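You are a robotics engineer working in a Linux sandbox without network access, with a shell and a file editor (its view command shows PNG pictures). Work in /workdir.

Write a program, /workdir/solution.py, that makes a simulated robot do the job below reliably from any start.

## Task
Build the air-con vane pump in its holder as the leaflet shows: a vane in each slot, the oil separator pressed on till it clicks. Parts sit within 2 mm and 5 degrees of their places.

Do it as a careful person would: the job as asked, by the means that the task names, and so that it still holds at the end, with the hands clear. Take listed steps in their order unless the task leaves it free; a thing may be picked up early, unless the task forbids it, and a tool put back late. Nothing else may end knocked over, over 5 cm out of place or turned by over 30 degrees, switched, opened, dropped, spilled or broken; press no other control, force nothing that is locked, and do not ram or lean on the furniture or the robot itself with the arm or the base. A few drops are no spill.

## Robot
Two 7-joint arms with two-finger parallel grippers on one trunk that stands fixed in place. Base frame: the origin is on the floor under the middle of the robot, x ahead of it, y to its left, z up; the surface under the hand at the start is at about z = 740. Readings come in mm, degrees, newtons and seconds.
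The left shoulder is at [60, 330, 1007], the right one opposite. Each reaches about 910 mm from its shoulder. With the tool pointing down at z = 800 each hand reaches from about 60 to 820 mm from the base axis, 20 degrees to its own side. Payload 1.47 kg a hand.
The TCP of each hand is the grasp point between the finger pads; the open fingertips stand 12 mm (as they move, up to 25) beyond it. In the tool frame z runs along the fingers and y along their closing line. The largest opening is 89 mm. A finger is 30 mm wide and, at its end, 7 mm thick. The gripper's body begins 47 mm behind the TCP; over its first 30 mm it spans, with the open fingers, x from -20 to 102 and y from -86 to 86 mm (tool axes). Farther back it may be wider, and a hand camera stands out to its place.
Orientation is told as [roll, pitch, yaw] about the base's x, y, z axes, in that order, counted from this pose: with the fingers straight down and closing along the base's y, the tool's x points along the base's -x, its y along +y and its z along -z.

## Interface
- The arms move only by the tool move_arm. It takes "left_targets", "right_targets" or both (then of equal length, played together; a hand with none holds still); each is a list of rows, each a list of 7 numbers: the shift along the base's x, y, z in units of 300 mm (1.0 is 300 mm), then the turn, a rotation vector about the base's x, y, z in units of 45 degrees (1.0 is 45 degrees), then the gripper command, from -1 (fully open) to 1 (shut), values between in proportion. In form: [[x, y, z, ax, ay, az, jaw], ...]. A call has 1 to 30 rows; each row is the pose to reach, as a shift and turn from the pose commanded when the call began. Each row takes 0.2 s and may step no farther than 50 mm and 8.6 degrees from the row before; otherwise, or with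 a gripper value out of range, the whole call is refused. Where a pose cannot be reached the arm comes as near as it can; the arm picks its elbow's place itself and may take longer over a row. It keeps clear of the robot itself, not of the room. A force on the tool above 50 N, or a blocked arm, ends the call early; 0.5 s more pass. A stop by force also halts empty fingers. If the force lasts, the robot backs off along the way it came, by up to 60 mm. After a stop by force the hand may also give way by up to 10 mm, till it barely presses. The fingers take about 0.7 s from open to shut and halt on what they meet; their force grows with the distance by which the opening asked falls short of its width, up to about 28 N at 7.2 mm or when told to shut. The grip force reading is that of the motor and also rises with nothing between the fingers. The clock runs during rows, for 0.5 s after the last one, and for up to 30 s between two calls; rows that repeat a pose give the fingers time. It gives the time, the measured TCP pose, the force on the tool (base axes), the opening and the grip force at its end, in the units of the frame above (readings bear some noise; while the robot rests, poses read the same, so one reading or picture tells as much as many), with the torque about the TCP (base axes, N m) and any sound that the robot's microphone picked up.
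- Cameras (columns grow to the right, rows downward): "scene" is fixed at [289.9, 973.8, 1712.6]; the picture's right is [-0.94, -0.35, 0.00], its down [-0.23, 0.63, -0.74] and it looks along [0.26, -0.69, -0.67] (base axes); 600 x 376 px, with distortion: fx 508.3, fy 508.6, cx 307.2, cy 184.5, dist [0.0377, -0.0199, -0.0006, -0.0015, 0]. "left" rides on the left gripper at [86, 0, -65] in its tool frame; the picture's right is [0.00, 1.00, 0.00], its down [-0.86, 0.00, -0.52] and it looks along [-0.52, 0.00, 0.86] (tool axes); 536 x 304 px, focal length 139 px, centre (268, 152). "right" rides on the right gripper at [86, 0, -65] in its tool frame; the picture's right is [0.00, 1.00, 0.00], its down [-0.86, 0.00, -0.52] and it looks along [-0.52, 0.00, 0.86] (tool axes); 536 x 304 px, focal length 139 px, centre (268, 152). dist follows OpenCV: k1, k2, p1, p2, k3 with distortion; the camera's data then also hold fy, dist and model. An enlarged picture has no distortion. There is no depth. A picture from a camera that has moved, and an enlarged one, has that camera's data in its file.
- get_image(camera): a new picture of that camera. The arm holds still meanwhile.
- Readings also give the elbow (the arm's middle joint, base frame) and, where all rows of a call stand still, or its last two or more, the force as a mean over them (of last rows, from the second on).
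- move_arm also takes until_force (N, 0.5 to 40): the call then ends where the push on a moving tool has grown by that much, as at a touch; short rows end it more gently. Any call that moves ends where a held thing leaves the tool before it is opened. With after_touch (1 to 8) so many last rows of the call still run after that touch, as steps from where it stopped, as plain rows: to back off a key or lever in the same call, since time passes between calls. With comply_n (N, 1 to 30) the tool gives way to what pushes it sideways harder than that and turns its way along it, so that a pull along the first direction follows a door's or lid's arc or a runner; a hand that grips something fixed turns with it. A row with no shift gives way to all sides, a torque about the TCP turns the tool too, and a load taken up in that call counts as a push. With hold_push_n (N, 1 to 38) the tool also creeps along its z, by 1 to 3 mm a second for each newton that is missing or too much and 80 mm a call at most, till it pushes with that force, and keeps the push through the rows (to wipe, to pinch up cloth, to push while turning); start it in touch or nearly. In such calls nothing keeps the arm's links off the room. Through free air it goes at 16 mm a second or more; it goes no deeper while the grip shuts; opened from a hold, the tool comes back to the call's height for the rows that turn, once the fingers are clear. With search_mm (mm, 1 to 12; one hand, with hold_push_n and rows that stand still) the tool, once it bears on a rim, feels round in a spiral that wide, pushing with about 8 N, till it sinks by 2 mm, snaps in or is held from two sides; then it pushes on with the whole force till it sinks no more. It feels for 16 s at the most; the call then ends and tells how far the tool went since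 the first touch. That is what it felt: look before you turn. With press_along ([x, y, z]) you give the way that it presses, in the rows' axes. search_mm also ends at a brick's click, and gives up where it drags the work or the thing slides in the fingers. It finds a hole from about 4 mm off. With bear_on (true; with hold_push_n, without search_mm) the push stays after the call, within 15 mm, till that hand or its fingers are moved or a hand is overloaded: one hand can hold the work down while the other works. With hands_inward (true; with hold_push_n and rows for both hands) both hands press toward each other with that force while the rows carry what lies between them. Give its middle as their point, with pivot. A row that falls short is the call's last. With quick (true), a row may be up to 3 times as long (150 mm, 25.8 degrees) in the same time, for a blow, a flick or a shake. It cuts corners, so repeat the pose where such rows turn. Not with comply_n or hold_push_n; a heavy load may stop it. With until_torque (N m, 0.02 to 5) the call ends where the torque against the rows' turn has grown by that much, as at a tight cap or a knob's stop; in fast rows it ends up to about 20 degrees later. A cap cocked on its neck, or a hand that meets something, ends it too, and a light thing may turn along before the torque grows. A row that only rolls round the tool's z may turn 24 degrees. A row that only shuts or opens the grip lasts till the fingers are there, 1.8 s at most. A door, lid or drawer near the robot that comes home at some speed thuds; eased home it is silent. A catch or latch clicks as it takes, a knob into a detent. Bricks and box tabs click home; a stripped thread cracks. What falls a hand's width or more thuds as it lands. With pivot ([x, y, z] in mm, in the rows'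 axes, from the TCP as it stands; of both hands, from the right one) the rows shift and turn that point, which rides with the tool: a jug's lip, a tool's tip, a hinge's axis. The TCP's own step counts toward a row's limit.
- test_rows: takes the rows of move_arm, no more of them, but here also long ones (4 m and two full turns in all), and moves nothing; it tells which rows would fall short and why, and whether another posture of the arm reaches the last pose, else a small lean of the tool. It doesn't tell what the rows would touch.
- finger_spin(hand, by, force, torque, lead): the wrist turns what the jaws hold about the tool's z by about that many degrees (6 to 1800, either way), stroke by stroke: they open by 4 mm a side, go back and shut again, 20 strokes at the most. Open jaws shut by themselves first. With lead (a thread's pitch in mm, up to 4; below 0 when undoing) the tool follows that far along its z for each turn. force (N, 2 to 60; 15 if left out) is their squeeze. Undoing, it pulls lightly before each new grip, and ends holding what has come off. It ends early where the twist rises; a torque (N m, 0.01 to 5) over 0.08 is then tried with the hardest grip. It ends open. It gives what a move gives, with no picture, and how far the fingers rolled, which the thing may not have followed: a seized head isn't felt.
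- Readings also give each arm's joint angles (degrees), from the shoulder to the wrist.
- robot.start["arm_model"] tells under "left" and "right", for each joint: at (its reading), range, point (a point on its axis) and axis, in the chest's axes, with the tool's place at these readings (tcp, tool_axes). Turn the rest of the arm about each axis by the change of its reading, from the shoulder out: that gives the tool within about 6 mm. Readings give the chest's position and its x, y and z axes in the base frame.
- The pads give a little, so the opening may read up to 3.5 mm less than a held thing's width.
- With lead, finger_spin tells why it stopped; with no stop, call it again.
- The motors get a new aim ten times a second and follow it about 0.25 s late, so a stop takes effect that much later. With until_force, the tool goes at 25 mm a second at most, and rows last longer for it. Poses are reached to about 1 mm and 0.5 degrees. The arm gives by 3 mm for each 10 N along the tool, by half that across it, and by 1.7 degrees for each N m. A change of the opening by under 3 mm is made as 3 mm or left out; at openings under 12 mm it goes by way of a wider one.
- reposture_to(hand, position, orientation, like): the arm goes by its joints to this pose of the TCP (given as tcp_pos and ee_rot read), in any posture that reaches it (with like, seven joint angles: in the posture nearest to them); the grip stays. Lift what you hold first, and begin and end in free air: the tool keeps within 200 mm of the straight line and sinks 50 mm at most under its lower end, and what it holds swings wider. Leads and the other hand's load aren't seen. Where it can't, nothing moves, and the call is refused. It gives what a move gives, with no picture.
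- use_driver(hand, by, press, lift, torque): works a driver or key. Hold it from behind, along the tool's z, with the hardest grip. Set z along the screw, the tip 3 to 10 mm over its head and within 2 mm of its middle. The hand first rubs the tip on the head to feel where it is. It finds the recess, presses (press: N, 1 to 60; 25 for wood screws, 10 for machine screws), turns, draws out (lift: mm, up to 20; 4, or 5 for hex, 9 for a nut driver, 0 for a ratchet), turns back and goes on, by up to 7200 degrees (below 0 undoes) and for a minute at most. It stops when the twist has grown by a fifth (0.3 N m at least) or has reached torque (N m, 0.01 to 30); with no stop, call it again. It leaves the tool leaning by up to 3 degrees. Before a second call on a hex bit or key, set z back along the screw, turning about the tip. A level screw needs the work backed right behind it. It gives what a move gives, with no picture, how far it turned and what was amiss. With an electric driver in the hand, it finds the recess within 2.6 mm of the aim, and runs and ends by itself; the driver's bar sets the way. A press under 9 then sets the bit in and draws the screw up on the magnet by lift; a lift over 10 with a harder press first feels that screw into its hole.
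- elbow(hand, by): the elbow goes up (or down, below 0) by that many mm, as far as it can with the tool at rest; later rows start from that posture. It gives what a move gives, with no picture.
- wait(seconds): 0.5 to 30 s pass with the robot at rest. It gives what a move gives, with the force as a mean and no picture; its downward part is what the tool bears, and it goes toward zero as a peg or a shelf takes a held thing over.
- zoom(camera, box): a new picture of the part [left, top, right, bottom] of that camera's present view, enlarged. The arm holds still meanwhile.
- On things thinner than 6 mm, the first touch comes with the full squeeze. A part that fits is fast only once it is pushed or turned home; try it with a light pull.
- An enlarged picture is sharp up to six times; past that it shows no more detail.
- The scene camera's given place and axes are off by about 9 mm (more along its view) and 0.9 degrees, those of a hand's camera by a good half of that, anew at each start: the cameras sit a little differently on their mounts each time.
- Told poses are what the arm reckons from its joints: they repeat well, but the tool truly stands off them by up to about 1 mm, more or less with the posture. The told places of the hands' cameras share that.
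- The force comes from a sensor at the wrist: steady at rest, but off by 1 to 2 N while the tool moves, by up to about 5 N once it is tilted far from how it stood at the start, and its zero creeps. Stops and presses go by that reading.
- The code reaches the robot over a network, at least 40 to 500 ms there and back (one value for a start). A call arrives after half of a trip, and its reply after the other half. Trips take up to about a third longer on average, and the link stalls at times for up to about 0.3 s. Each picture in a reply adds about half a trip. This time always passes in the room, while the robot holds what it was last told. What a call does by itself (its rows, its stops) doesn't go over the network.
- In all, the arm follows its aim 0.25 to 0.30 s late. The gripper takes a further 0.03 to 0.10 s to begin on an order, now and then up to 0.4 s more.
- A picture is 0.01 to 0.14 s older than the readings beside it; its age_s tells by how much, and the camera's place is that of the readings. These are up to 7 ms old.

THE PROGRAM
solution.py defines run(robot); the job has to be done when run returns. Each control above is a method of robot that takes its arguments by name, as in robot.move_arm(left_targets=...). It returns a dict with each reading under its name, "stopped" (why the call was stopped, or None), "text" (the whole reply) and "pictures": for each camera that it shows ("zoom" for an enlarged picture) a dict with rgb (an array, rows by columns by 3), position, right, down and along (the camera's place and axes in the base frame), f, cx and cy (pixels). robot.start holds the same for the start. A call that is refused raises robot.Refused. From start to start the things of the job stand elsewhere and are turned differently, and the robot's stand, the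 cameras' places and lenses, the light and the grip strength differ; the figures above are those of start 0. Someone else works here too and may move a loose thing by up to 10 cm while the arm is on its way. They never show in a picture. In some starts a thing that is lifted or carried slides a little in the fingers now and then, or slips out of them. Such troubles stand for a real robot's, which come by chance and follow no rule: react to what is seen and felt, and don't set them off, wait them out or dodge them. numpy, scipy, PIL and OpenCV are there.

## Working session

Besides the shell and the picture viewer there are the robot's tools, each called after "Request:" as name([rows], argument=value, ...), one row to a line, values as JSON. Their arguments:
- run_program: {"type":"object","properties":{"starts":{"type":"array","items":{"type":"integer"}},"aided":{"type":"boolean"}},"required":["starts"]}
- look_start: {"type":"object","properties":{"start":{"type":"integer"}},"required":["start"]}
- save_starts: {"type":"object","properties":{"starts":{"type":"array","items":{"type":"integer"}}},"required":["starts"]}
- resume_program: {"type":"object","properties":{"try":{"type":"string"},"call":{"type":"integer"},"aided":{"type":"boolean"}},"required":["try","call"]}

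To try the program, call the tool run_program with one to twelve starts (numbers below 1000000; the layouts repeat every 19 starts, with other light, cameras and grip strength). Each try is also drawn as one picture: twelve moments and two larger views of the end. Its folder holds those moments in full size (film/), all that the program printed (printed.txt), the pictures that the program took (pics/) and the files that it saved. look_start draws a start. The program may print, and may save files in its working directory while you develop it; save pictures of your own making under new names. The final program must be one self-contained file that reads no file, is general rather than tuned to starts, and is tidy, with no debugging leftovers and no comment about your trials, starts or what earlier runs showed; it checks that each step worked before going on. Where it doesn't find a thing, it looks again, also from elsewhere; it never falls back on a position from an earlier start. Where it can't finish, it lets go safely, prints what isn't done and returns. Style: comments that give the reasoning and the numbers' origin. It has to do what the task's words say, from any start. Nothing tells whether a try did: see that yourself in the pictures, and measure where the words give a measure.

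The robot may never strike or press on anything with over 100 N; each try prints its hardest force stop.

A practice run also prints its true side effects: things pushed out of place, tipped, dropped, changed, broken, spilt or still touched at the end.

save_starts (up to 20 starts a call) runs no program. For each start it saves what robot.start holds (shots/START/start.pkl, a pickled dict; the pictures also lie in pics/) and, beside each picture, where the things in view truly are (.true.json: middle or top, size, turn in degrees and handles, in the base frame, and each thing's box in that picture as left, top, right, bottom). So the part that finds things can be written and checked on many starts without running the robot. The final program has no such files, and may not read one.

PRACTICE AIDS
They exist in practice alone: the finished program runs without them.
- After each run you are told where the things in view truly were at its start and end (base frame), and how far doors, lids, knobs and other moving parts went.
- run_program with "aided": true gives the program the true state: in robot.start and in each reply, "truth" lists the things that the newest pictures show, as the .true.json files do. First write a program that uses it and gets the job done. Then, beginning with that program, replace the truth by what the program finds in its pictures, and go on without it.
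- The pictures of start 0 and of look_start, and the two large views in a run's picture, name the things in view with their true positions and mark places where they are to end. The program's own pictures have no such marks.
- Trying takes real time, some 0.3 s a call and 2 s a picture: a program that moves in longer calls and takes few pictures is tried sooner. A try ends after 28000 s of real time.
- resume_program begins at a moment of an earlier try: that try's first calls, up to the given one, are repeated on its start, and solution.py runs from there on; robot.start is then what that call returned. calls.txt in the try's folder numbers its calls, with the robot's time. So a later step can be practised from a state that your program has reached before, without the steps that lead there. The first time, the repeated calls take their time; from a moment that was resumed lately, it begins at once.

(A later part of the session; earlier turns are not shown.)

```bash
cd /workdir; cat src/c_arm.py src/e_plan.py
```

```text
# ------------------------------------------------------------------------------------------------
# One arm
# ------------------------------------------------------------------------------------------------

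FINGERS_DOWN = np.diag([-1.0, 1.0, -1.0])
# From the arm model: the links' lengths, the angle by which the forearm's axis droops under the
# line from elbow to wrist, and the wrist's place behind the TCP and beside the tool's axis.
UPPER_ARM, FOREARM, DROOP, WRIST_BACK, WRIST_ASIDE = 297.7, 351.2, 12.7, 247.0, 76.0
# The wrist's turn is counted from where the camera faces the elbow. The joint ends at 5 and 355
# degrees; near there, and with a straight wrist, the arm would swing its elbow far out.
TURN_RANGE, LEAST_BEND = (16.0, 344.0), 12.0
# The elbow's housing stands out this far from the joint's middle.
ELBOW_RADIUS = 90.0
# A hand keeps this far from where the other one waits: each camera stands out by 115 mm.
HANDS_APART = 240.0


def tool_axes(yaw, lean=(0, 0, 0)):
    return rot(lean) @ rot([0, 0, yaw]) @ FINGERS_DOWN


def lean_and_yaw(tool):
    lean = swing(-UP, tool[:3, 2])
    return lean, bearing(-(rot(-lean) @ tool[:3, 0]))


class Arm:
    def __init__(self, robot, side):
        self.robot, self.side, self.sign = robot, side, 1 if side == "left" else -1
        self.shoulder = np.array([60.0, 330.0 * self.sign, 1007.0])
        self.model = robot.start["arm_model"][side]
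        self.mount, self.cast = NOMINAL_MOUNT, np.zeros(2, np.float32)
        self.held, self.grasp, self.width = None, None, 0.0
        self.home, self.keep_out, self.parked, self.heard_click = None, None, False, False
        self.read(robot.start)
        self.aim, self.jaw = self.tool, 1 - 2 * min(self.gap / WIDEST, 1)

    def read(self, reply):
        def value(name):
            return np.array(reply[f"{self.side}_{name}"], float)

        angles = Rotation.from_euler("xyz", value("ee_rot"), degrees=True).as_matrix()
        self.tool = pose(value("tcp_pos"), angles @ FINGERS_DOWN)
        self.force, self.gap, self.joints = value("force"), float(value("finger_gap")), value("joint angles")
        self.stopped = reply["stopped"]
        self.heard_click |= bool(re.search("heard.*(snap|click)", reply["text"]))
        if self.held:
            self.held.pose = self.tool @ self.grasp

    def rest(self, seconds=0.5):
        self.read(self.robot.wait(seconds=seconds))

    # What the arm can reach

    def posture(self, tool):
        """With the elbow at its highest: how much farther the arm reaches, the wrist's turn and its bend."""
        axes, back = tool[:3, :3], tool[:3, 3] - WRIST_BACK * tool[:3, 2] - self.shoulder
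        forearm = back @ axes
        for _ in range(3):
            span = back - WRIST_ASIDE * (axes[:, :2] @ forearm[:2]) / max(length(forearm[:2]), 1e-6)
            far, level = length(span), length(span[:2])
            at_wrist = np.arccos(min((far ** 2 + FOREARM ** 2 - UPPER_ARM ** 2) / (2 * far * FOREARM), 1))
            pitch = np.arctan2(span[2], level) - at_wrist - np.radians(DROOP)
            forearm = np.array([*(span[:2] * np.cos(pitch) / level), np.sin(pitch)]) @ axes
        return UPPER_ARM + FOREARM - far, self.sign * bearing(-forearm) % 360, np.degrees(np.arccos(forearm[2]))

    def wrist_turn(self, tool):
        return self.posture(tool)[1]

    def strain(self, tool):
        """What this pose costs: nothing in the middle of the joints' ranges, endless beyond them."""
        spare, turn, bend = self.posture(tool)
        apart = min(length((tool[:3, 3] - back * tool[:3, 2] - self.keep_out)[:2]) for back in (0, WRIST_BACK))
        margin = min(spare - 8, turn - TURN_RANGE[0], TURN_RANGE[1] - turn, bend - LEAST_BEND, apart - HANDS_APART)
        if margin < 0:
            return np.inf
        # A part seldom sits in the fingers just as planned, so the last 4 mm or degrees are dear.
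        return (0.6 * max(30 - spare, 0) + 0.02 * max(150 - spare, 0) + 0.3 * max(abs(turn - 180) - 135, 0)
                + 0.8 * max(32 - bend, 0) + 5 * max(4 - margin, 0))

    def reaches(self, tool):
        return self.strain(tool) < 14

    # Moving

    def send(self, changes, **options):
        """One call of move_arm, which counts shifts in units of 300 mm and turns in units of 45 degrees."""
        rows = [[*(change[:3] / 300), *(change[3:] / 45), self.jaw] for change in changes]
        self.read(self.robot.move_arm(**{f"{self.side}_targets": np.array(rows).tolist()}, **options))

    def play(self, frames, **options):
        """Goes through these tool poses; tells whether it came to the last."""
        for first in range(0, len(frames), 30):
            part = frames[first:first + 30]
            self.send([difference(frame, self.aim) for frame in part], **options)
            self.aim = part[-1]
            # Poses are reached to about 1 mm and 0.5 degrees, less what the arm gives under a load.
            miss = difference(self.aim, self.tool)
            if self.stopped or length(miss[:3]) > 3 + 0.8 * length(self.force) or length(miss[3:]) > 3:
                self.aim = self.tool
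                return False
        return True

    def straight(self, goal, step=25.0, **options):
        change = difference(goal, self.aim)
        count = int(max(length(change[:3]) / step, length(change[3:]) / 6)) + 1
        return self.play([nudged(self.aim, change * (k + 1) / count) for k in range(count)], **options)

    def settle(self, goal, within=0.3):
        """Takes out what the joints' friction leaves of a move's error."""
        for _ in range(3):
            miss = difference(goal, self.tool)
            if length(miss[:3]) < within and length(miss[3:]) < 0.35:
                break
            self.aim = self.tool
            self.straight(goal)
        self.aim = goal

    def feel(self, height, force):
        """Goes straight down to that height, or till the push has grown by that force."""
        line = self.aim
        arrived = self.straight(raised(line, height - line[2, 3]), step=4, until_force=force)
        if not arrived:
            self.aim = raised(line, self.tool[2, 3] - line[2, 3])
        return arrived

    def press(self, line, done):
        """Presses down along the line through this pose, harder and harder till done() says so.

        Under a push the arm sags by about 0.9 mm for each newton, slides outward by 0.24 mm and
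        leans by 0.065 degrees. That is allowed for, and the rest is taken out between the steps.
        The tool yields to sideways forces, as the board would slide at about 20 N. The last steps
        are the 38 N that a held push may have at most."""
        outward = heading(bearing(line[:3, 3] - self.shoulder))
        drift = np.r_[0.24 * outward, 0.065 * np.cross(outward, UP)]
        total, last, result = np.zeros(6), 0, False
        for force in (5, 9, 13, 17, 21, 25, 29, 33, 36, 38, 38):
            miss = difference(line, self.tool) + np.r_[0.4 * self.force, 0, 0, 0]
            step = 0.6 * miss * [1, 1, 0, 1, 1, 1] - (force - last) * drift
            self.send([step * share for share in (0.3, 0.6, 0.8, 1, 1, 1)], hold_push_n=force, press_along=[0, 0, -1])
            total, last = total + step, force
            note("press", force, difference(self.tool, line), self.force, self.stopped)
            result = done()
            if result or self.stopped:
                break
        if self.stopped:
            total, last = np.zeros(6), 0
        relief = np.r_[0.9 * last * UP, 0, 0, 0] - total
        self.send([relief * k / 5 for k in range(1, 6)] + [relief + np.r_[12 * UP, 0, 0, 0]])
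        self.aim = self.tool
        return result

    def sweep(self, start, goal):
        """Poses from start to goal that go round the gap in the last joint's range."""
        (lean_0, yaw_0), (lean_1, yaw_1) = lean_and_yaw(start), lean_and_yaw(goal)
        about = self.sign * (self.wrist_turn(goal) - 180 - self.joints[6])
        turn = about + wrapped(yaw_1 - yaw_0 - about)
        shift = goal[:3, 3] - start[:3, 3]
        # A row may go 50 mm and 8.6 degrees; the first and last two are shorter, to spare the grip.
        count = int(max(length(shift) / 42, (abs(turn) + length(lean_1 - lean_0)) / 8.2)) + 1
        paces = np.array([0.35, 0.7] + [1.0] * max(count - 2, 0) + [0.7, 0.35])
        return [pose(start[:3, 3] + shift * share, tool_axes(yaw_0 + turn * share, lean_0 + (lean_1 - lean_0) * share))
                for share in np.cumsum(paces) / paces.sum()]

    # The elbow

    def chain(self, joints):
        """By the arm model: a point on each joint's axis, the axes, and the tool's pose."""
        frame, points, axes = pose(self.robot.start["chest position"]), [], []
        for point, axis, angle in zip(self.model["point"], self.model["axis"], joints - self.model["at"]):
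            points.append(apply(frame, point))
            axes.append(frame[:3, :3] @ axis)
            turn = rot(angle * np.array(axis))
            frame = frame @ pose(point - turn @ point, turn)
        return np.array(points), np.array(axes), frame @ pose(self.model["tcp"], np.transpose(self.model["tool_axes"]))

    def foresee(self, joints, frames, partition):
        """The arm follows tool poses with the least motion of its joints, so its elbow drifts. Gives
        what that would cost from this posture on, and the elbow's least room to the partition."""
        low, high = np.array(self.model["range"]).T
        elbows, spare = [], []
        for frame in frames:
            for _ in range(2):
                points, axes, tool = self.chain(joints)
                rates = np.c_[np.radians(np.cross(axes, tool[:3, 3] - points)), axes].T
                joints = joints + np.clip(np.linalg.pinv(rates) @ difference(frame, tool), -20, 20)
            elbows.append(points[3])
            spare.append(np.minimum(joints - low, high - joints).min())
        room = partition.distance(np.array(elbows)).min() - ELBOW_RADIUS
        # All grasps are planned for an elbow in the upright plane through shoulder and wrist.
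        aside = abs((points[3] - points[0]) @ heading(bearing(points[5] - points[0]) + 90))
        # With the upper arm upright, the first and third joints can wind up against each other.
        wound = max(abs(joints[2]) - 50, 0)
        return aside + 2 * wound + 3 * max(60 - room, 0) + 8 * max(10 - min(spare), 0), room

    def elbow_swing(self, way):
        """The postures that the arm passes, 9 degrees apart, as its elbow swings with the tool at rest."""
        joints, step = self.joints, way * np.eye(7)[2]
        low, high = np.array(self.model["range"]).T
        postures = []
        while len(postures) < 64 and (joints > low + 2).all() and (joints < high - 2).all():
            postures.append(joints)
            points, axes, _ = self.chain(joints)
            # Seven joints and six ways to move the tool leave one blend that doesn't move it.
            blend = np.linalg.svd(np.c_[axes, np.cross(points, axes) / 500].T)[2][-1]
            step = 3 * blend * np.sign(blend @ step)
            joints = joints + step
        return postures[3::3]

    def ready_elbow(self, frames, partition):
        """Swings the elbow to where it is best placed for going through these poses, if that gains
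        enough. It goes in stages of 27 degrees, so that the tool strays by no more than 5 mm."""
        cost, stages = self.foresee(self.joints, frames, partition)[0], []
        least = cost - 40
        for way in (1, -1) if cost > 60 else ():
            postures = self.elbow_swing(way)
            for k, joints in enumerate(postures):
                cost = self.foresee(joints, frames, partition)[0] + k
                if cost < least:
                    least, stages = cost, postures[k % 3:k + 1:3]
        place = self.aim[:3, 3].tolist()
        angles = Rotation.from_matrix(self.aim[:3, :3] @ FINGERS_DOWN).as_euler("xyz", degrees=True).tolist()
        for joints in stages:
            try:
                self.read(self.robot.reposture_to(hand=self.side, position=place, orientation=angles,
                                                  like=joints.tolist()))
            except self.robot.Refused:
                break
            self.aim = self.tool

    def cross(self, frames, partition):
        """Goes through these poses, of which the first is the present one. Where the elbow would
        come near the partition on the way, it stops halfway and swings it in once more; where it
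        would still run into it, the arm stays."""
        self.ready_elbow(frames, partition)
        present, room = (self.foresee(self.joints, way, partition)[1] for way in (frames[:1], frames))
        if room < 25 and len(frames) > 4:
            half = len(frames) // 2
            return self.cross(frames[:half + 1], partition) and self.cross(frames[half:], partition)
        return room > min(present, 0) - 10 and self.play(frames)

    # The fingers

    def open_to(self, gap):
        jaw = 1 - 2 * gap / WIDEST
        if jaw != self.jaw:
            self.jaw = jaw
            self.play([self.aim])

    def check_grip(self):
        """Empty fingers shut, and the thinnest part is 4 mm wide."""
        if self.held and self.gap < self.width - 2.5:
            part, self.held = self.held, None
            raise Lost(f"the {part.name} has slipped out of the fingers")

    # Looking

    def look(self, points=None, margin=0.0, box=None):
        """An enlarged picture of these points and `margin` mm around them, or of a box of pixels."""
        self.rest()
        if box is None:
            seen = apply(inverse(self.tool @ self.mount), points)
            depth = np.maximum(seen[:, 2:], 20)
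            pixels, around = PICTURE / 2 + FOCAL * seen[:, :2] / depth, FOCAL * margin / depth
            low, high = (pixels - around).min(axis=0), (pixels + around).max(axis=0)
            # Enlarged pictures gain detail up to six times.
            half = PICTURE / 2 * np.clip(((high - low) / PICTURE).max(), 1 / 6, 0.9)
            middle = np.clip((low + high) / 2, half, PICTURE - half)
            box = [*(middle - half), *(middle + half)]
        reply = self.robot.zoom(camera=self.side, box=[float(edge) for edge in box])
        return View(reply["pictures"]["zoom"], self)


# ------------------------------------------------------------------------------------------------
# Choosing a hand and a grasp
# ------------------------------------------------------------------------------------------------

# Width between the pads, and the stretch of the part's height that stays free in its place: the
# top of a pin or vane, the cylinder's wall (it is wider than the jaws), the rotor's stub, the
# plate's hub and the separator's body.
GRIPS = {PIN: (6, 37, 53), CYLINDER: (22, 13, 36), ROTOR: (14, 79, 93), VANE: (4, 24, 35.5),
         PLATE: (32, 13.7, 26), SEPARATOR: (40, 4, 25)}
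# A part that lies on its side or head is taken across, and passed to the other hand: the width,
< truncated lines 286-363 >
...       # The rotor is heavy, so it matters more how far from its middle it is held.
        rate = 1.3 if shape is ROTOR else 0.3
        families += [(rate * abs(place - shape.middle[2]), apply(part.pose, place * UP), across, width, line)
                     for place in places]
    if shape in SMALL:
        line = part.middle() + np.outer(np.linspace(-2.5, 2.5, 12), level)
        families += [(70, part.middle() + aside * level, axes[:, 2], 2 * shape.middle[2], line)
                     for aside in (0, 12, -12)]
    # The tool may tilt about its closing line, and roll round a thick part as far as the ground lets it.
    tilts, rolls = (0, 10, -10, 20, -20, 32, -32), [0] if shape in SMALL else (0, 12, -12, 22, -22, 33, -33, 45, -45)
    for (cost, point, closing, width, line), side, tilt, roll in itertools.product(families, (1, -1), tilts, rolls):
        x = unit(np.cross(side * closing, -UP))
        tool = np.c_[x, side * closing, np.cross(x, side * closing)] @ rot([roll, 0, 0]) @ rot([0, tilt, 0])
        # The other hand comes over the free end, so body and camera should lean away from it.
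        free_end = -axes[:, 2] if shape in SMALL and (point - part.middle()) @ axes[:, 2] > 0 else axes[:, 2]
        crowding = max((0.12 * tool[:, 0] - tool[:, 2]) @ free_end, 0)
        # The fingertips pass the middle by 10 mm; at a vane on its edge they stay over the block under it.
        depth = (3 if width == 4 else 10) - fingertip(width)
        yield cost + abs(tilt) + abs(roll) + 160 * crowding, pose(point + depth * tool[:, 2], tool), width, line


class Planner:
    """Plans for one part. Tilt, poor contact, a strained arm, much turning and close neighbours
    all cost. The unit is a degree of the tool's tilt; the weights only rank what is feasible.
    `level` is the height of travel; `failed` lists hands and tool poses that have led nowhere."""

    def __init__(self, arms, part, things, level, failed):
        self.arms, self.part, self.level, self.failed = arms, part, level, failed
        self.others = [thing for thing in things if thing is not part]
        self.strains, self.rooms = {}, {}

    def strain(self, arm, tool, frame):
        """The cost of reaching this pose and the travel height over it, and the wrist's turn there."""
        key = arm.side, np.round(tool, 2).tobytes()
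        if key not in self.strains:
            lowest = min(apply(frame, self.part.shape.points)[:, 2].min(), tool[2, 3] - 30)
            cost = arm.strain(tool)
            if cost < np.inf:
                cost = max(cost, arm.strain(raised(tool, max(self.level - lowest, HOVER))))
                for one, bad in self.failed:
                    if one is arm and length(bad[:3, 3] - tool[:3, 3]) < 60:
                        cost += 8 + 25 * (length(difference(bad, tool)[3:]) < 25)
            self.strains[key] = cost, arm.wrist_turn(tool) if cost < np.inf else 0
        return self.strains[key]

    def room(self, tool, width):
        key = np.round(tool, 2).tobytes()
        if key not in self.rooms:
            self.rooms[key] = min(clearance(gripper(tool, gap), self.others, 10) for gap in (width, opening(width)))
        return self.rooms[key]

    def put_costs(self, arm, grasp, goals, turn):
        for goal in goals:
            cost, put_turn = self.strain(arm, goal @ grasp, goal)
            if cost < np.inf:
                yield cost + 0.03 * abs(put_turn - turn), goal

    def release(self, grasp, width, goal, margin):
        """(cost, how early to let go). A vane slides the last of its way alone, as the fingers
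        can't follow it past the rotor's stub."""
        options = [(np.inf, 0)]
        for early in np.arange(14, 31, 2) if self.part.shape is VANE else [0]:
            room = self.room(raised(goal @ grasp, early), width)
            if room > margin:
                options.append((0.7 * early + 3 * max(4 - room, 0) + 3 * max(early - 24, 0), early))
        return min(options)

    def for_held(self, arm, grasp, width, goals, turn, margin):
        """(cost, plan) that brings a part which is held like this to one of the goals."""
        least, best = np.inf, None
        for cost, goal in sorted(self.put_costs(arm, grasp, goals, turn), key=lambda option: option[0]):
            if cost < least:
                extra, early = self.release(grasp, width, goal, margin)
                if cost + extra < least:
                    least, best = cost + extra, Plan(arm, grasp, width, goal, early)
        return least, best

    def for_upright(self, goals):
        """The cheapest plan that takes the part straight to one of the goals, or None."""
        part, best, least = self.part, None, np.inf
        for hold_cost, *hold in holds(part.shape):
            if hold_cost > least:
                break
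            options = []
            for (grasp, width), arm in itertools.product(list(grasps(part.shape, *hold)), self.arms):
                pick_cost, turn = self.strain(arm, part.pose @ grasp, part.pose)
                if pick_cost < np.inf:
                    pick_cost += hold_cost + 3 * arm.parked + 0.01 * abs(turn - arm.joints[6] - 180)
                    options += [(pick_cost + cost, arm, grasp, width, goal)
                                for cost, goal in self.put_costs(arm, grasp, goals, turn)]
            for cost, arm, grasp, width, goal in sorted(options, key=lambda option: option[0]):
                if cost >= least:
                    break
                room = self.room(part.pose @ grasp, width)
                if room > 1.0:
                    extra, early = self.release(grasp, width, goal, 1.2)
                    if cost + extra + 2 * (10 - room) < least:
                        best, least = Plan(arm, grasp, width, goal, early), cost + extra + 2 * (10 - room)
        return best

    def for_lying(self):
        """The cheapest plan that lifts a lying part, or None. The fingers go as deep as the ground
        lets them; their pads end 2 mm short of their tips."""
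        part, best, least = self.part, None, np.inf
        options = []
        for (cost, tool, width, line), arm in itertools.product(side_grasps(part), self.arms):
            cost += self.strain(arm, tool, part.pose)[0] + 0.01 * length(tool[:3, 3] - arm.shoulder)
            options.append((cost, arm, tool, width, line))
        for cost, arm, tool, width, line in sorted(options, key=lambda option: option[0]):
            if cost >= least:
                break
            for _ in range(4):
                tool = shifted(tool, max(0.4 - self.room(tool, width), 0) * way_out(tool))
            x, _, z = apply(inverse(tool), line).T
            contact = np.sum((np.abs(x) < PAD_HALF_WIDTH - 0.5) & (z < fingertip(width) - 1.4))
            # Fingers that only just pass the middle of a thick part would squeeze it out.
            contact *= part.shape in SMALL or z.min() < fingertip(width) - 5
            cost += 1.5 * max(14 - contact, 0) + 8 * max(2 - self.room(raised(tool, 3), width + 4), 0)
            if contact > 2 and self.room(tool, width) > 0.2 and cost < least:
                best, least = Plan(arm, inverse(part.pose) @ tool, width), cost
        return best

    def ways_out(self):
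        """Level shifts that the lying part is free to make, those that gain the most room first."""
        part, ways = self.part, []
        ground = part.points()[:, 2].min()
        around = [thing for thing in self.others if thing.points()[:, 2].max() > ground + 2]
        tightest = min(clearance(part, around), 0) - 0.5
        for angle in range(0, 360, 20):
            for distance in range(8, 73, 8):
                moved = Thing("", part.shape, shifted(part.pose, distance * heading(angle)))
                room = clearance(moved, around, 20)
                if room < tightest:
                    break
                # The gripper is widest from 70 mm over its tips on.
                above = min([70] + [thing.distance(moved.middle() + 70 * UP) for thing in around])
                falls = first_hits(self.others, moved.middle(), -UP)[2] < ground - 3
                ways.append((0.15 * distance - room - 0.6 * above + 15 * falls, distance * heading(angle)))
        return [shift for _, shift in sorted(ways, key=lambda way: way[0])]

    def for_dragging(self):
        """(hand, pose with the shut fingertips on the part, shift that brings it into the open), or
        None. The tool may lean; it then touches with one level edge of its tips, best across the part."""
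        part, options = self.part, []
        solid = Thing("", Shape(part.shape.solids, edges=[part.shape.plain]), part.pose)
        leans = [(0, 0, 0)] + [sign * size * axis
                               for size in (2, 14, 28, 42) for sign in (1, -1) for axis in np.eye(3)[:2]]
        for share, aside in itertools.product((0, 0.7, -0.7), (0, 5, -5) if part.shape is VANE else [0]):
            within = part.middle() + part.pose[:3, :3] @ [aside, 0, share * part.shape.middle[2]]
            top = first_hits([solid], within + 40 * UP, -UP)
            for arm, yaw, lean in itertools.product(self.arms, range(0, 360, 20), leans):
                axes = tool_axes(yaw) @ rot(lean)
                edge = -np.sign(np.round(axes[2, :2], 3)) * [PAD_HALF_WIDTH, 7]
                tool = pose(top - axes @ [*edge, fingertip(0)], axes)
                along = abs(axes[:, int(edge[0] != 0)] @ part.pose[:3, 2])
                cost = length(lean) + 8 * edge.any() + 10 * abs(share) + 2 * abs(aside) + 10 * along
                options.append((cost + self.strain(arm, tool, part.pose)[0], arm, tool))

        def free(tool, shifts, things=self.others):
            return all(clearance(gripper(shifted(tool, shift), 0), things, 5) > 1.5 for shift in shifts)

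        ways = self.ways_out()[:12]
        for cost, arm, tool in sorted(options, key=lambda option: option[0]):
            back = skimming(tool)
            if cost < np.inf and free(tool, [0 * UP, back]) and free(tool, [back / 2], [solid]):
                for shift in ways:
                    stages = np.outer([1, 2 / 3, 1 / 3], shift)
                    if (arm.strain(shifted(tool, shift)) < np.inf
                            and free(tool, [shift + 50 * UP, shift + 25 * UP, *stages])
                            and free(tool, stages + back, [solid, *self.others])):
                        return arm, tool, shift
        return None

    def meeting(self, giver, given, taker, grasp, point):
        """(cost, the part's pose) at which two hands point at each other, each from its own side.
        The rotor is heavy enough to pivot between the taker's pads, if it leans that way."""
        apart = angle_between(given[:3, 2], grasp[:3, 2])
        tipping = np.cross(heading(-90 * giver.sign), UP)
        options = [(np.inf, None)]
        for share in (0.5, 0.35, 0.65, 0.85):
            most = max(share, 1 - share) * apart
            if not 10 < most < 88:
                continue
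            wanted = [rot(lean * tipping) @ -UP for lean in (share * apart, (share - 1) * apart)]
            axes = Rotation.align_vectors(wanted, [given[:3, 2], grasp[:3, 2]])[0].as_matrix()
            frame = pose(point - axes @ self.part.shape.middle, axes)
            cost = giver.strain(frame @ given) + max(taker.strain(frame @ raised(grasp, back)) for back in (0, 100))
            options.append((cost + 0.2 * most + 80 * (self.part.shape is ROTOR) * abs((frame @ grasp)[2, 0]), frame))
        return min(options, key=lambda option: option[0])

    def for_passing(self, giver, taker, goals, point):
        """The taker's plan and the part's pose as it changes hands near that point, or None."""
        given, best, least = inverse(giver.grasp), None, np.inf
        giving = [gripper(given, gap) for gap in (giver.width, opening(giver.width))]
        for hold_cost, *hold in holds(self.part.shape):
            if hold_cost > least:
                break
            for grasp, width in grasps(self.part.shape, *hold):
                cost, frame = self.meeting(giver, given, taker, grasp, point)
                if hold_cost + cost >= least:
                    continue
                room = min(clearance(gripper(raised(grasp, back), gap), giving, 8)
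                           for back, gap in ((0, width), (0, opening(width)), (40, WIDEST)))
                if room > 2.5:
                    extra, plan = self.for_held(taker, grasp, width, goals, taker.wrist_turn(frame @ grasp), 1.2)
                    cost += hold_cost + extra + 3 * (8 - room)
                    if cost < least:
                        best, least = (plan, frame), cost
        return best

    def for_straightening(self):
        """(hand, two grasps) that take a seated pin along most of its length, crosswise, or None.
        The second one closes along the head's rim rather than toward its middle."""
        options = []
        for arm in self.arms:
            cheapest = [(np.inf, None, 0)] * 24
            for tilt in (0, 8, -8, 16, -16, 24, -24):
                for k, (grasp, width) in enumerate(grasps(PIN, tilt, -0.25 * tilt, 22 + 0.25 * abs(tilt))):
                    cost, turn = self.strain(arm, self.part.pose @ grasp, self.part.pose)
                    if cost + abs(tilt) < cheapest[k][0] and self.room(self.part.pose @ grasp, width) > 3:
                        cheapest[k] = cost + abs(tilt), grasp, turn
            for k, side in itertools.product(range(24), (6, -6)):
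                (cost, first, turn), (next_cost, second, next_turn) = cheapest[k], cheapest[(k + side) % 24]
                turning = abs(turn - arm.joints[6] - 180) + abs(next_turn - turn)
                cost += next_cost + 10 * arm.parked + 0.03 * turning + 30 * abs(heading(15 * (k + side))[1])
                options.append((cost, arm, (first, second)))
        cost, *best = min(options, key=lambda option: option[0])
        return best if cost < np.inf else None

    def for_pressing(self, top):
        """(hand, pose) in which the shut fingertips lie on this point, or None. Where the tool has
        to tilt, its lowest edge goes 1.5 mm past the point, so that it can't slip off. The nearer
        shoulder presses harder."""
        options = []
        for arm, yaw, tilt in itertools.product(self.arms, range(0, 360, 15), (0, 8, -8, 16, -16)):
            axes = tool_axes(yaw) @ rot([0, tilt, 0])
            tool = pose(top - axes @ [-np.sign(tilt) * (PAD_HALF_WIDTH - 1.5), 0, fingertip(0)], axes)
            cost, turn = self.strain(arm, tool, self.part.pose)
            cost += abs(tilt) + 0.03 * abs(turn - arm.joints[6] - 180) + 3 * arm.parked
            options.append((cost + 0.2 * length(top - arm.shoulder), arm, tool))
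        for cost, arm, tool in sorted(options, key=lambda option: option[0]):
            if cost < np.inf and clearance(gripper(raised(tool, 3), 0), self.others) > 1.5:
                return arm, tool
        return None
```

```bash
cd /workdir; cat src/f_bench.py
```

```text
# ------------------------------------------------------------------------------------------------
# The bench: what lies where, and how the hands get about
# ------------------------------------------------------------------------------------------------

# Where loose parts are looked for, in the pump's frame: on the board first, then round it.
SEARCH_SPOTS = [(70, -150), (70, 150), (-120, 170), (-120, -170), (140, 0), (120, 300), (100, -330), (-250, 0),
                (-120, 380), (-120, -380), (0, 0)]


def note(*words):
    pass


class Bench:
    """What is known of the things: a part's pose is None till it has been seen."""

    def __init__(self, robot):
        self.robot = robot
        self.left, self.right = self.arms = [Arm(robot, "left"), Arm(robot, "right")]
        self.site = self.partition = self.leaflet = self.board = self.table = None
        self.head = Thing("front head", HEAD)
        self.pins = [Thing(f"dowel pin {k + 1}", PIN) for k in range(2)]
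        self.cylinder, self.rotor = Thing("cylinder", CYLINDER), Thing("rotor", ROTOR)
        self.vanes = [Thing(f"vane {k + 1}", VANE) for k in range(5)]
        self.plate, self.separator = Thing("rear plate", PLATE), Thing("oil separator", SEPARATOR)
        self.parts = [*self.pins, self.cylinder, self.rotor, *self.vanes, self.plate, self.separator]
        self.fitted, self.holders, self.fixtures, self.room = [], {}, [], []
        self.in_holders, self.failed, self.setbacks = set(), [], 0

    def things(self, but=None):
        """All that may hide an edge."""
        every = self.head, *self.parts, *self.fixtures
        return [thing for thing in every if thing.pose is not None and thing is not but]

    def obstacles(self):
        return self.things() + self.room

    # Getting about

    def level(self):
        """Height of travel: over the rotor, wherever it may stand on the board, and over the pump."""
        tops = [thing.points()[:, 2].max() for thing in self.fitted]
        return max([TABLE_HEIGHT + BOARD_Z - TABLE_Z + 94, *tops]) + 14

    def headroom(self, arm, tool):
        points = gripper(tool, min(arm.gap, 60)).points()
        if arm.held:
            points = np.vstack([points, apply(tool @ arm.grasp, arm.held.shape.points)])
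        return points[:, 2].min() - self.level()

    def travel(self, arm, goal):
        """Up, across and down."""
        def clear(tool):
            return raised(tool, max(-self.headroom(arm, tool), 0))

        def upright(start, end):
            count = int(abs(end[2, 3] - start[2, 3]) / 25 + 0.96)
            return [raised(start, (end[2, 3] - start[2, 3]) * (k + 1) / count) for k in range(count)]

        start, end = clear(arm.aim), clear(goal)
        across = [start] + [clear(tool) for tool in arm.sweep(start, end)]
        arm.parked = False
        arrived = arm.play(upright(arm.aim, start)) and arm.cross(across + upright(end, goal), self.partition)
        if not arrived and not arm.stopped and length(goal[:3, 3] - arm.tool[:3, 3]) < 10:
            arrived = arm.straight(goal)
        arm.check_grip()
        if not arrived:
            raise Trouble(f"the {arm.side} arm didn't get there: {arm.stopped or 'it fell short'}")

    def set_site(self, frame, sure=True):
        """The hands wait beside the work, the right one 150 mm off the partition. Till the site is
        sure, that is taken to stand as near as it can: 100 mm outside of the right shoulder."""
        self.site = frame.copy()
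        nearest = pose([frame[0, 3], self.right.shoulder[1] - 100 - PARTITION_BOX.high[1], frame[2, 3]])
        self.partition = Thing("partition", PARTITION, self.site if sure else nearest)
        self.leaflet, self.board, self.table = self.room = [
            Thing(name, shape, self.site) for name, shape in (("leaflet", LEAFLET), ("board", BOARD), ("table", TABLE))]
        self.left.home = pose([400, 560, 1000], tool_axes(200))
        self.right.home = pose([400, self.partition.pose[1, 3] + PARTITION_BOX.high[1] + 150, 960], tool_axes(180))
        for arm in self.arms:
            arm.keep_out = self.other(arm).home[:3, 3]
            arm.parked = length(arm.tool[:3, 3] - arm.home[:3, 3]) < 20

    def park(self, arm):
        if not arm.parked:
            self.travel(arm, arm.home)
            arm.parked = True

    def other(self, arm):
        return self.left if arm is self.right else self.right

    def engage(self, arm):
        """Makes room for this arm."""
        if not self.other(arm).held:
            self.park(self.other(arm))

    def viewpoint(self, arm, point, distance, line=-UP, turn=None, lean=0):
        """(cost, tool pose) from which the camera sees the point from that distance, as nearly
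        along that line and with the wrist's turn and the tool's outward lean as near as may be."""
        turn = arm.wrist_turn(arm.tool) if turn is None else turn
        tipping = np.cross(heading(bearing(point - arm.shoulder)), UP)
        options = []
        for yaw, leaning in itertools.product(range(0, 360, 15), (-18, 0, 18, 32)):
            axes = tool_axes(yaw, leaning * tipping)
            # From 45 degrees off the tool's axis on, the fingers are in the way.
            for sight, farther in itertools.product((0, 14, 28), (0, 35, 70)):
                ray = axes @ rot([0, -sight, 0])[:, 2]
                tool = pose(point - (distance + farther) * ray - axes @ arm.mount[:3, 3], axes)
                if arm.reaches(tool):
                    options.append((angle_between(ray, line) + 0.3 * abs(leaning - lean) + 0.4 * farther
                                    + 0.12 * abs(arm.wrist_turn(tool) - turn), tool))
        for cost, tool in sorted(options, key=lambda option: option[0]):
            if self.headroom(arm, tool) >= 0 and clearance(gripper(tool, WIDEST), self.room) > 20:
                return cost, tool
        return np.inf, None

    def go_to_see(self, point, distance, arm=None, **wishes):
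        """Brings the camera of that arm, or of the better placed one, to see the point."""
        choices = [(*self.viewpoint(one, point, distance, **wishes), one) for one in ([arm] if arm else self.arms)]
        _, tool, arm = min(choices, key=lambda choice: choice[0] + 0.1 * length(point - choice[2].shoulder))
        if tool is None:
            raise Trouble("no camera gets there")
        self.engage(arm)
        self.travel(arm, tool)
        arm.open_to(WIDEST)
        return arm

    # Finding things

    def find_board(self):
        """The first pictures give a hint. From 350 mm over that, or else over other spots ahead,
        the whole board should be seen, at its true size."""
        height = TABLE_HEIGHT + BOARD_Z - TABLE_Z
        found = board_outline([View(self.robot.start["pictures"][arm.side], arm) for arm in self.arms], height)
        spots = [np.array([600.0, y, height]) for y in (0, 300, -150)]
        for _ in range(5):
            spot = spots[0] if found is None else found[0]
            spots = spots[1:] + spots[:1]
            self.set_site(pose(spot - [np.mean(BOARD_X), 0, BOARD_Z]), sure=False)
            arm = self.go_to_see(spot, 350, self.left, turn=200, lean=32, line=unit([0.15, 0, -1]))
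            view = arm.look(box=[60, 25, 476, 261])
            found = board_outline([view], height)
            if found and np.abs(found[1] - [np.ptp(BOARD_X), np.ptp(BOARD_Y)]).max() < 45:
                self.set_site(pose(found[0], rot([0, 0, found[2]])) @ pose([-np.mean(BOARD_X), 0, -BOARD_Z]))
                return
        raise Trouble("the red board isn't to be seen")

    def calibrate(self, arm):
        """Measures the camera's true place on the tool, with the bare head as the mark: the head
        has to come out at one place, however the tool is turned and tilted."""
        views, centres, finger_views = [], [], []
        turns = (40, 130, 220, 310, 175)
        if arm.wrist_turn(arm.tool) > 175:
            turns = (310, 220, 130, 40, 175)
        for turn, distance, lean in zip(turns, (170, 230, 170, 200, 170), (0, -18, 32, 0, 18)):
            self.go_to_see(self.head.pose[:3, 3], distance, arm, turn=turn, lean=lean)
            finger_views.append(arm.look(apply(arm.tool, [[15, -52, 2], [15, 52, 2]]), 12))
            view = arm.look(self.head.points(), 16)
            seen = Thing("", HEAD, scan([view], HEAD, [self.head.pose], 27)[0][1])
            seen.pose = refine([view], [seen], [5, 5, 12, 0, 0, 0], reaches=(14, 10, 6, 4, 3, 2))[0]
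            seen.pose = best_turn([view], HEAD, seen.pose)
            seen.pose, share = refine([view], [seen], [2, 2, 4, 1, 1, 3])
            note("calib", arm.side, seen.pose[:3, 3], share)
            if share < 0.5:
                continue
            views.append(view)
            centres.append(apply(inverse(view.camera()), seen.pose[:3, 3]))
            # Linear first: tool @ (camera's place + centre as seen) = head, for each view.
            rows = [np.c_[one.tool[:3, :3], -np.eye(3)] for one in views] + [np.diag([0.05] * 3 + [0, 0, 0.4])]
            values = [-apply(one.tool @ NOMINAL_MOUNT, centre) for one, centre in zip(views, centres)]
            values.append([0, 0, 0, 0, 0, 0.4 * (TABLE_HEIGHT - TABLE_Z)])
            solution = np.linalg.lstsq(np.vstack(rows), np.concatenate(values), rcond=None)[0]
            arm.mount = shifted(NOMINAL_MOUNT, solution[:3])
            self.head.pose = pose(solution[3:], rot([0, 0, wrapped(bearing(seen.pose[:3, 0]), 180)]))
        if len(views) < 4:
            raise Trouble("the front head isn't to be seen in its holder")
        # What counts most is the middle between the fingers, so that is measured by itself and kept.
        midway, first_mount, head = between_fingers(finger_views), arm.mount, self.head.pose

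        def mount(x):
            frame = nudged(first_mount, x[:6])
            return shifted(frame, -apply(frame, midway) * [0, 1, 0])

        # The unknowns: the camera's pose, the head's pose, and the arm's own error in each posture.
        def seen_in(k):
            return lambda x: inverse(nudged(views[k].tool, x[12 + 6 * k:18 + 6 * k]) @ mount(x)) @ nudged(head, x[6:12])

        terms = [(view, visible_edges(view, self.head), seen_in(k)) for k, view in enumerate(views)]
        sigma = [4, 4, 4, 0.6, 0.6, 0.6] + [3, 3, 0.3, 0, 0, 2] + [0.4, 0.4, 0.4, 0.08, 0.08, 0.08] * len(views)
        x, share = fit_edges(terms, sigma, (14, 10, 8, 6, 4, 3, 3, 2, 2))
        if share < 0.5:
            raise Trouble(f"the {arm.side} camera's views of the front head don't agree")
        arm.mount, self.head.pose = mount(x), nudged(head, x[6:12])
        tint = np.vstack([tints(view.rgb)[view.colours() == RED] for view in views])
        arm.cast = np.median(tint, axis=0) - COLOURS[RED]
        note("mount", arm.side, arm.mount[:3, 3] - NOMINAL_MOUNT[:3, 3], rot_vector(arm.mount @ inverse(NOMINAL_MOUNT)),
             self.head.pose[:3, 3], bearing(self.head.pose[:3, 0]), share, arm.cast)

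    def lay_out(self):
        """Holders, pins and vanes belong to the board; each is looked at before it is taken. The
        head may be turned a little in its holder, so the row of vane blocks gives the heading."""
        row = Thing("", ROW, self.head.pose)
        view = self.go_to_see(row.middle(), 230).look(row.points(), 14)
        row.pose = scan([view], ROW, [row.pose @ spun(angle) for angle in np.arange(-5, 5.1, 0.4)], 2, step=1.0)[0][1]
        row.pose, share = refine([view], [row], [0.5, 0.5, 0, 0, 0, 0.5], reaches=(4, 3, 2, 1.5), pivot=(0, 0, 0))
        note("row", difference(row.pose, self.head.pose), bearing(row.pose[:3, 0]), share)
        if share < 0.3:
            raise Trouble("the vanes' blocks aren't to be seen")
        self.set_site(row.pose)
        for parts, shape, spots, turn in ((self.pins, CUP, PIN_CUPS, 0), (self.vanes, BLOCK, VANE_BLOCKS, 90)):
            for part, spot in zip(parts, spots):
                part.pose = self.site @ pose([*spot, BOARD_Z]) @ spun(turn)
                self.holders[part] = Thing("holder", shape, part.pose)
        self.in_holders = set(self.holders)
        self.fixtures = [*self.holders.values(), Thing("stand", STAND, self.site @ pose([*SPARE_STAND, BOARD_Z]))]

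    def identify(self, views, points, parts):
        """Of these parts, the one that fits best at one of the points gets its pose there, and is
        returned. After a setback they are also tried leaning, unless something fits really well."""
        def fit(part, point, leaning):
            return *recognise(views, point, part, self.things(but=part), self.room, leaning), part, point

        # One picture gives no more than a hint of a pin or vane, which is then followed up.
        hinted = SMALL if len(views) == 1 else ()
        fits = [fit(part, point, False) for part in {part.shape: part for part in parts}.values() for point in points]
        merit, _, _, point = max(fits, key=lambda entry: entry[0])
        if self.setbacks and merit < 0.75:
            fits += [fit(part, point, True) for part in parts
                     if part.shape not in hinted and (part.pose is None or part.shape in SMALL)]
        merit, frame, part, _ = max(fits, key=lambda entry: entry[0])
        note("patch", len(views), points[0], len(points), frame is not None and (merit, apply(frame, part.shape.middle), tilt_of(frame), [part.name]))
        if merit < (0.3 if part.shape in hinted else 0.5):
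            return None
        part.pose = frame
        return part

    def three_sides(self, points, others):
        """Three lines of sight to the points that lie well apart, and along which little is hidden."""
        lines = [self.slant(0.45, side) for side in range(0, 360, 30)]
        shares = [hidden(points.mean(axis=0) - 200 * line, points, others).mean() for line in lines]

        def cost(three):
            apart = min(angle_between(lines[j], lines[k]) for j, k in itertools.combinations(three, 2))
            return 40 * sum(shares[k] for k in three) - apart

        return [lines[k] for k in min(itertools.combinations(range(len(lines)), 3), key=cost)]

    def look_round(self, part, points=None):
        """Tells whether the part is found at one of these points, or else near where it is thought
        to be. Slots and rims can feign a thin part from one side, and hide how it leans, so the
        camera looks from three."""
        lines = self.three_sides(part.points() if points is None else points, self.things(but=part))
        if points is None:
            points = part.middle() + np.array([0 * UP] + [14 * heading(angle) for angle in range(0, 360, 90)])
        views = [self.go_to_see(points.mean(axis=0), 200, line=line).look(points, 35) for line in lines]
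        return self.identify(views, points, [part]) is part

    def spot_parts(self, arm):
        """Looks for the missing parts from where the camera is: each patch that is neither board
        nor table nor a known thing is enlarged and compared with their models."""
        wide = arm.look(box=[90, 10, 446, 212])
        metal, specks, eye = wide.colours() <= BRASS, wide.specks(11), wide.camera()[:3, 3]
        ground = wide.on_level(np.indices(metal.shape)[::-1].transpose(1, 2, 0), TABLE_HEIGHT)
        untried = self.table.distance(ground - 5 * UP) < 0
        untried &= ~ndimage.binary_dilation(wide.outline([self.leaflet]), iterations=8)
        untried &= np.linalg.norm(ground - eye, axis=2) < 1.7 * (eye[2] - TABLE_HEIGHT)
        for _ in range(10):
            wanted = [part for part in self.parts if part.pose is None]
            known = wide.outline([*self.things(), gripper(wide.tool, wide.gap)])
            strange = untried & ~ndimage.binary_dilation(known, iterations=3)
            found = patches(strange & metal, 30)
            if any(part.shape in SMALL for part in wanted):
                found += patches(strange & specks, 14)
            if not wanted or not found:
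                return
            untried &= ~ndimage.binary_dilation(found[0], iterations=2)
            large = found[0].sum() > 400
            if large:
                # It may also be a known part that someone has moved.
                wanted += [part for part in self.parts if part.shape not in SMALL and part not in self.fitted]
            points = wide.on_level(np.argwhere(found[0])[:, ::-1], TABLE_HEIGHT + 40)
            part = self.identify([arm.look(points, 45 if large else 30)], [points.mean(axis=0)], wanted)
            if part and part.shape in SMALL and not self.look_round(part):
                part.pose = None
                self.engage(arm)
                self.travel(arm, wide.tool)

    def slant(self, amount, side=0):
        """A line of sight that comes from another side after each setback, in case of glare or shade."""
        return unit(amount * bool(self.setbacks) * heading(100 * self.setbacks + side) - UP)

    def hideouts(self, part):
        """Groups of points at which a fallen part would make no patch of its own: all over the
        pump's top and, for a vane, along each half of the row of blocks."""
        top = max([0] + [thing.shape.solids[0].top + thing.pose[2, 3] - self.head.pose[2, 3]
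                         for thing in self.fitted if thing.shape in (CYLINDER, PLATE)])
        pump = apply(raised(self.head.pose, top + 4), [radius * heading(angle) for radius, step in ((18, 60), (38, 36))
                                                       for angle in range(0, 360, step)])
        if part.shape is not VANE:
            return [pump if part.shape is PIN else pump[::2]]
        row = apply(self.site, [VANE_BLOCKS[0] + (BOARD_Z + 14,)] - np.outer(range(-1, 10), [0, 19, 0]))
        return [pump, row[:6], row[5:]]

    def search(self, spots=None):
        """Looks at one spot after another till every part is known. A spot that no camera gets over
        is left out, as the views overlap."""
        if spots is None:
            spots = apply(self.site, [(*spot, BOARD_Z) for spot in SEARCH_SPOTS]) + self.slant(0.15) * [300, 300, 0]
        for spot in spots:
            if all(part.pose is not None for part in self.parts):
                return
            try:
                self.spot_parts(self.go_to_see(spot, 300, turn=190, lean=18))
            except Trouble:
                note("search", __import__("sys").exc_info()[1])
                continue

    def measure(self, part, view):
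        """Brings the part's pose up to date from a close view."""
        views, others = [view], self.things(but=part)
        if part in self.in_holders:
            holder = self.holders[part]
            part.pose = holder.pose
            part.pose = holder.pose = scan(views, holder.shape, [holder.pose], 5, [part], step=1.0)[0][1]
            part.pose = holder.pose = refine(views, [holder], [1, 1, 0.3, 0, 0, 0.7], [part, *others])[0]
            # The part stands on the board, with half a millimetre of play in its holder.
            part.pose = refine(views, [part], [0.6, 0.6, 0.3, 1.5, 1.5, 1.5], others)[0]
            seen = agreement(views, part, others)
        elif part.shape in SMALL:
            # It has just been seen from three sides, which tell its height and lean better.
            part.pose = scan(views, part.shape, [part.pose], 3, others, step=1.0)[0][1]
            part.pose = refine(views, [part], [1.5, 1.5, 0.3, 0.5, 0.5, 3], others)[0]
            seen = agreement(views, part, others) + DULL_OUTLINE
        else:
            part.pose = scan(views, part.shape, [part.pose], 9, others)[0][1]
            fit_loose(views, part, others, [self.board, self.table])
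            seen = agreement(views, part, others)
        note("measure", part.name, part.pose[:3, 3], rot_vector(part.pose), seen)
        if seen < 0.5:
            raise Lost(f"the {part.name} isn't where it was")

    def look_at(self, part):
        """A holder is looked at aslant, as from straight above an empty one has the same edges as a full one."""
        in_holder = part in self.in_holders
        if part.shape in SMALL and not in_holder:
            if self.look_round(part):
                return
            raise Lost(f"the {part.name} isn't where it was")
        line = unit(-0.6 * self.site[:3, 0] - UP) if in_holder else self.slant(0.35)
        view = self.go_to_see(part.middle(), 190, line=line).look(part.points(), 24 if part is self.rotor else 14)
        self.measure(part, view)
        if in_holder:
            edges = visible_edges(view, part, self.things())
            note("top", confirmed(view, part.pose, edges[edges[:, 2] > 22]))
            if confirmed(view, part.pose, edges[edges[:, 2] > 22]) < 0.4:
                raise Lost(f"the {part.name} isn't in its holder")

    def see_pump(self, view):
        """Brings the pump's pose up to date: the head can turn and shift a little in its holder,
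        and each posture of an arm has an error of its own."""
        built = [self.head, *self.fitted]
        turning = [thing for thing in self.fitted if thing.shape in (ROTOR, VANE)]
        frame, share = refine([view], built, [1, 1, 0.2, 0, 0, 0.7], self.things(), reaches=(9, 6, 4, 3, 2, 1.5))
        note("pump", difference(frame, self.head.pose), share)
        if share < 0.25:
            raise Trouble("the pump isn't to be seen in its place")
        move_all(built, frame)
        if turning and self.plate not in self.fitted:
            move_all(turning, refine([view], turning, [0.15, 0.15, 0, 0, 0, 1], self.things())[0])

    def side_view(self, holder):
        """A picture of a held part from the other hand's camera, as nearly along the closing line
        as may be. The pump in it ties the picture to the holding arm's frame."""
        arm, part = self.other(holder), holder.held
        point, hand = part.middle(), gripper(holder.tool, holder.gap)
        tipping = np.cross(heading(bearing(point - arm.shoulder)), UP)
        options = []
        for side, yaw, lean in itertools.product(range(60, 151, 15), range(0, 360, 15), (0, 18, 32)):
            away, axes = heading(arm.sign * side), tool_axes(yaw, lean * tipping)
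            tool = pose(point + 260 * away + 150 * UP - axes @ arm.mount[:3, 3], axes)
            x, y, z = apply(inverse(tool @ arm.mount), point)
            if arm.reaches(tool) and abs(x) < 1.2 * z and -0.8 * z < y < 0.1 * z:
                turning = abs(arm.wrist_turn(tool) - arm.wrist_turn(arm.tool))
                options.append((90 * abs(away @ holder.tool[:3, 0]) + 0.2 * lean + 0.05 * turning, tool))
        for _, tool in sorted(options, key=lambda option: option[0]):
            if self.headroom(arm, tool) >= 0 and all(clearance(gripper(step, WIDEST), [hand, self.leaflet], 50) > 45
                                                     for step in arm.sweep(arm.aim, tool)):
                break
        else:
            raise Trouble("the other camera can't get beside the part")
        self.travel(arm, tool)
        view = arm.look(np.vstack([part.points(), self.head.points()]), 10)
        self.park(arm)
        seen = [Thing(thing.name, thing.shape, thing.pose) for thing in (self.head, *self.fitted)]
        widest = [thing for thing in seen if thing.shape in (HEAD, CYLINDER)][-1]
        found = scan([view], widest.shape, [widest.pose], 8, [part, hand, *seen], "all", step=1.0)[0][1]
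        move_all(seen, shifted(seen[0].pose, found[:3, 3] - widest.pose[:3, 3]))
        frame, share = refine([view], seen, [1.5, 1.5, 0.5, 0, 0, 0.5], [part, hand])
        note("side", difference(frame, self.head.pose), share)
        if share > 0.35:
            view.tool = self.head.pose @ inverse(frame) @ view.tool
        return view
```

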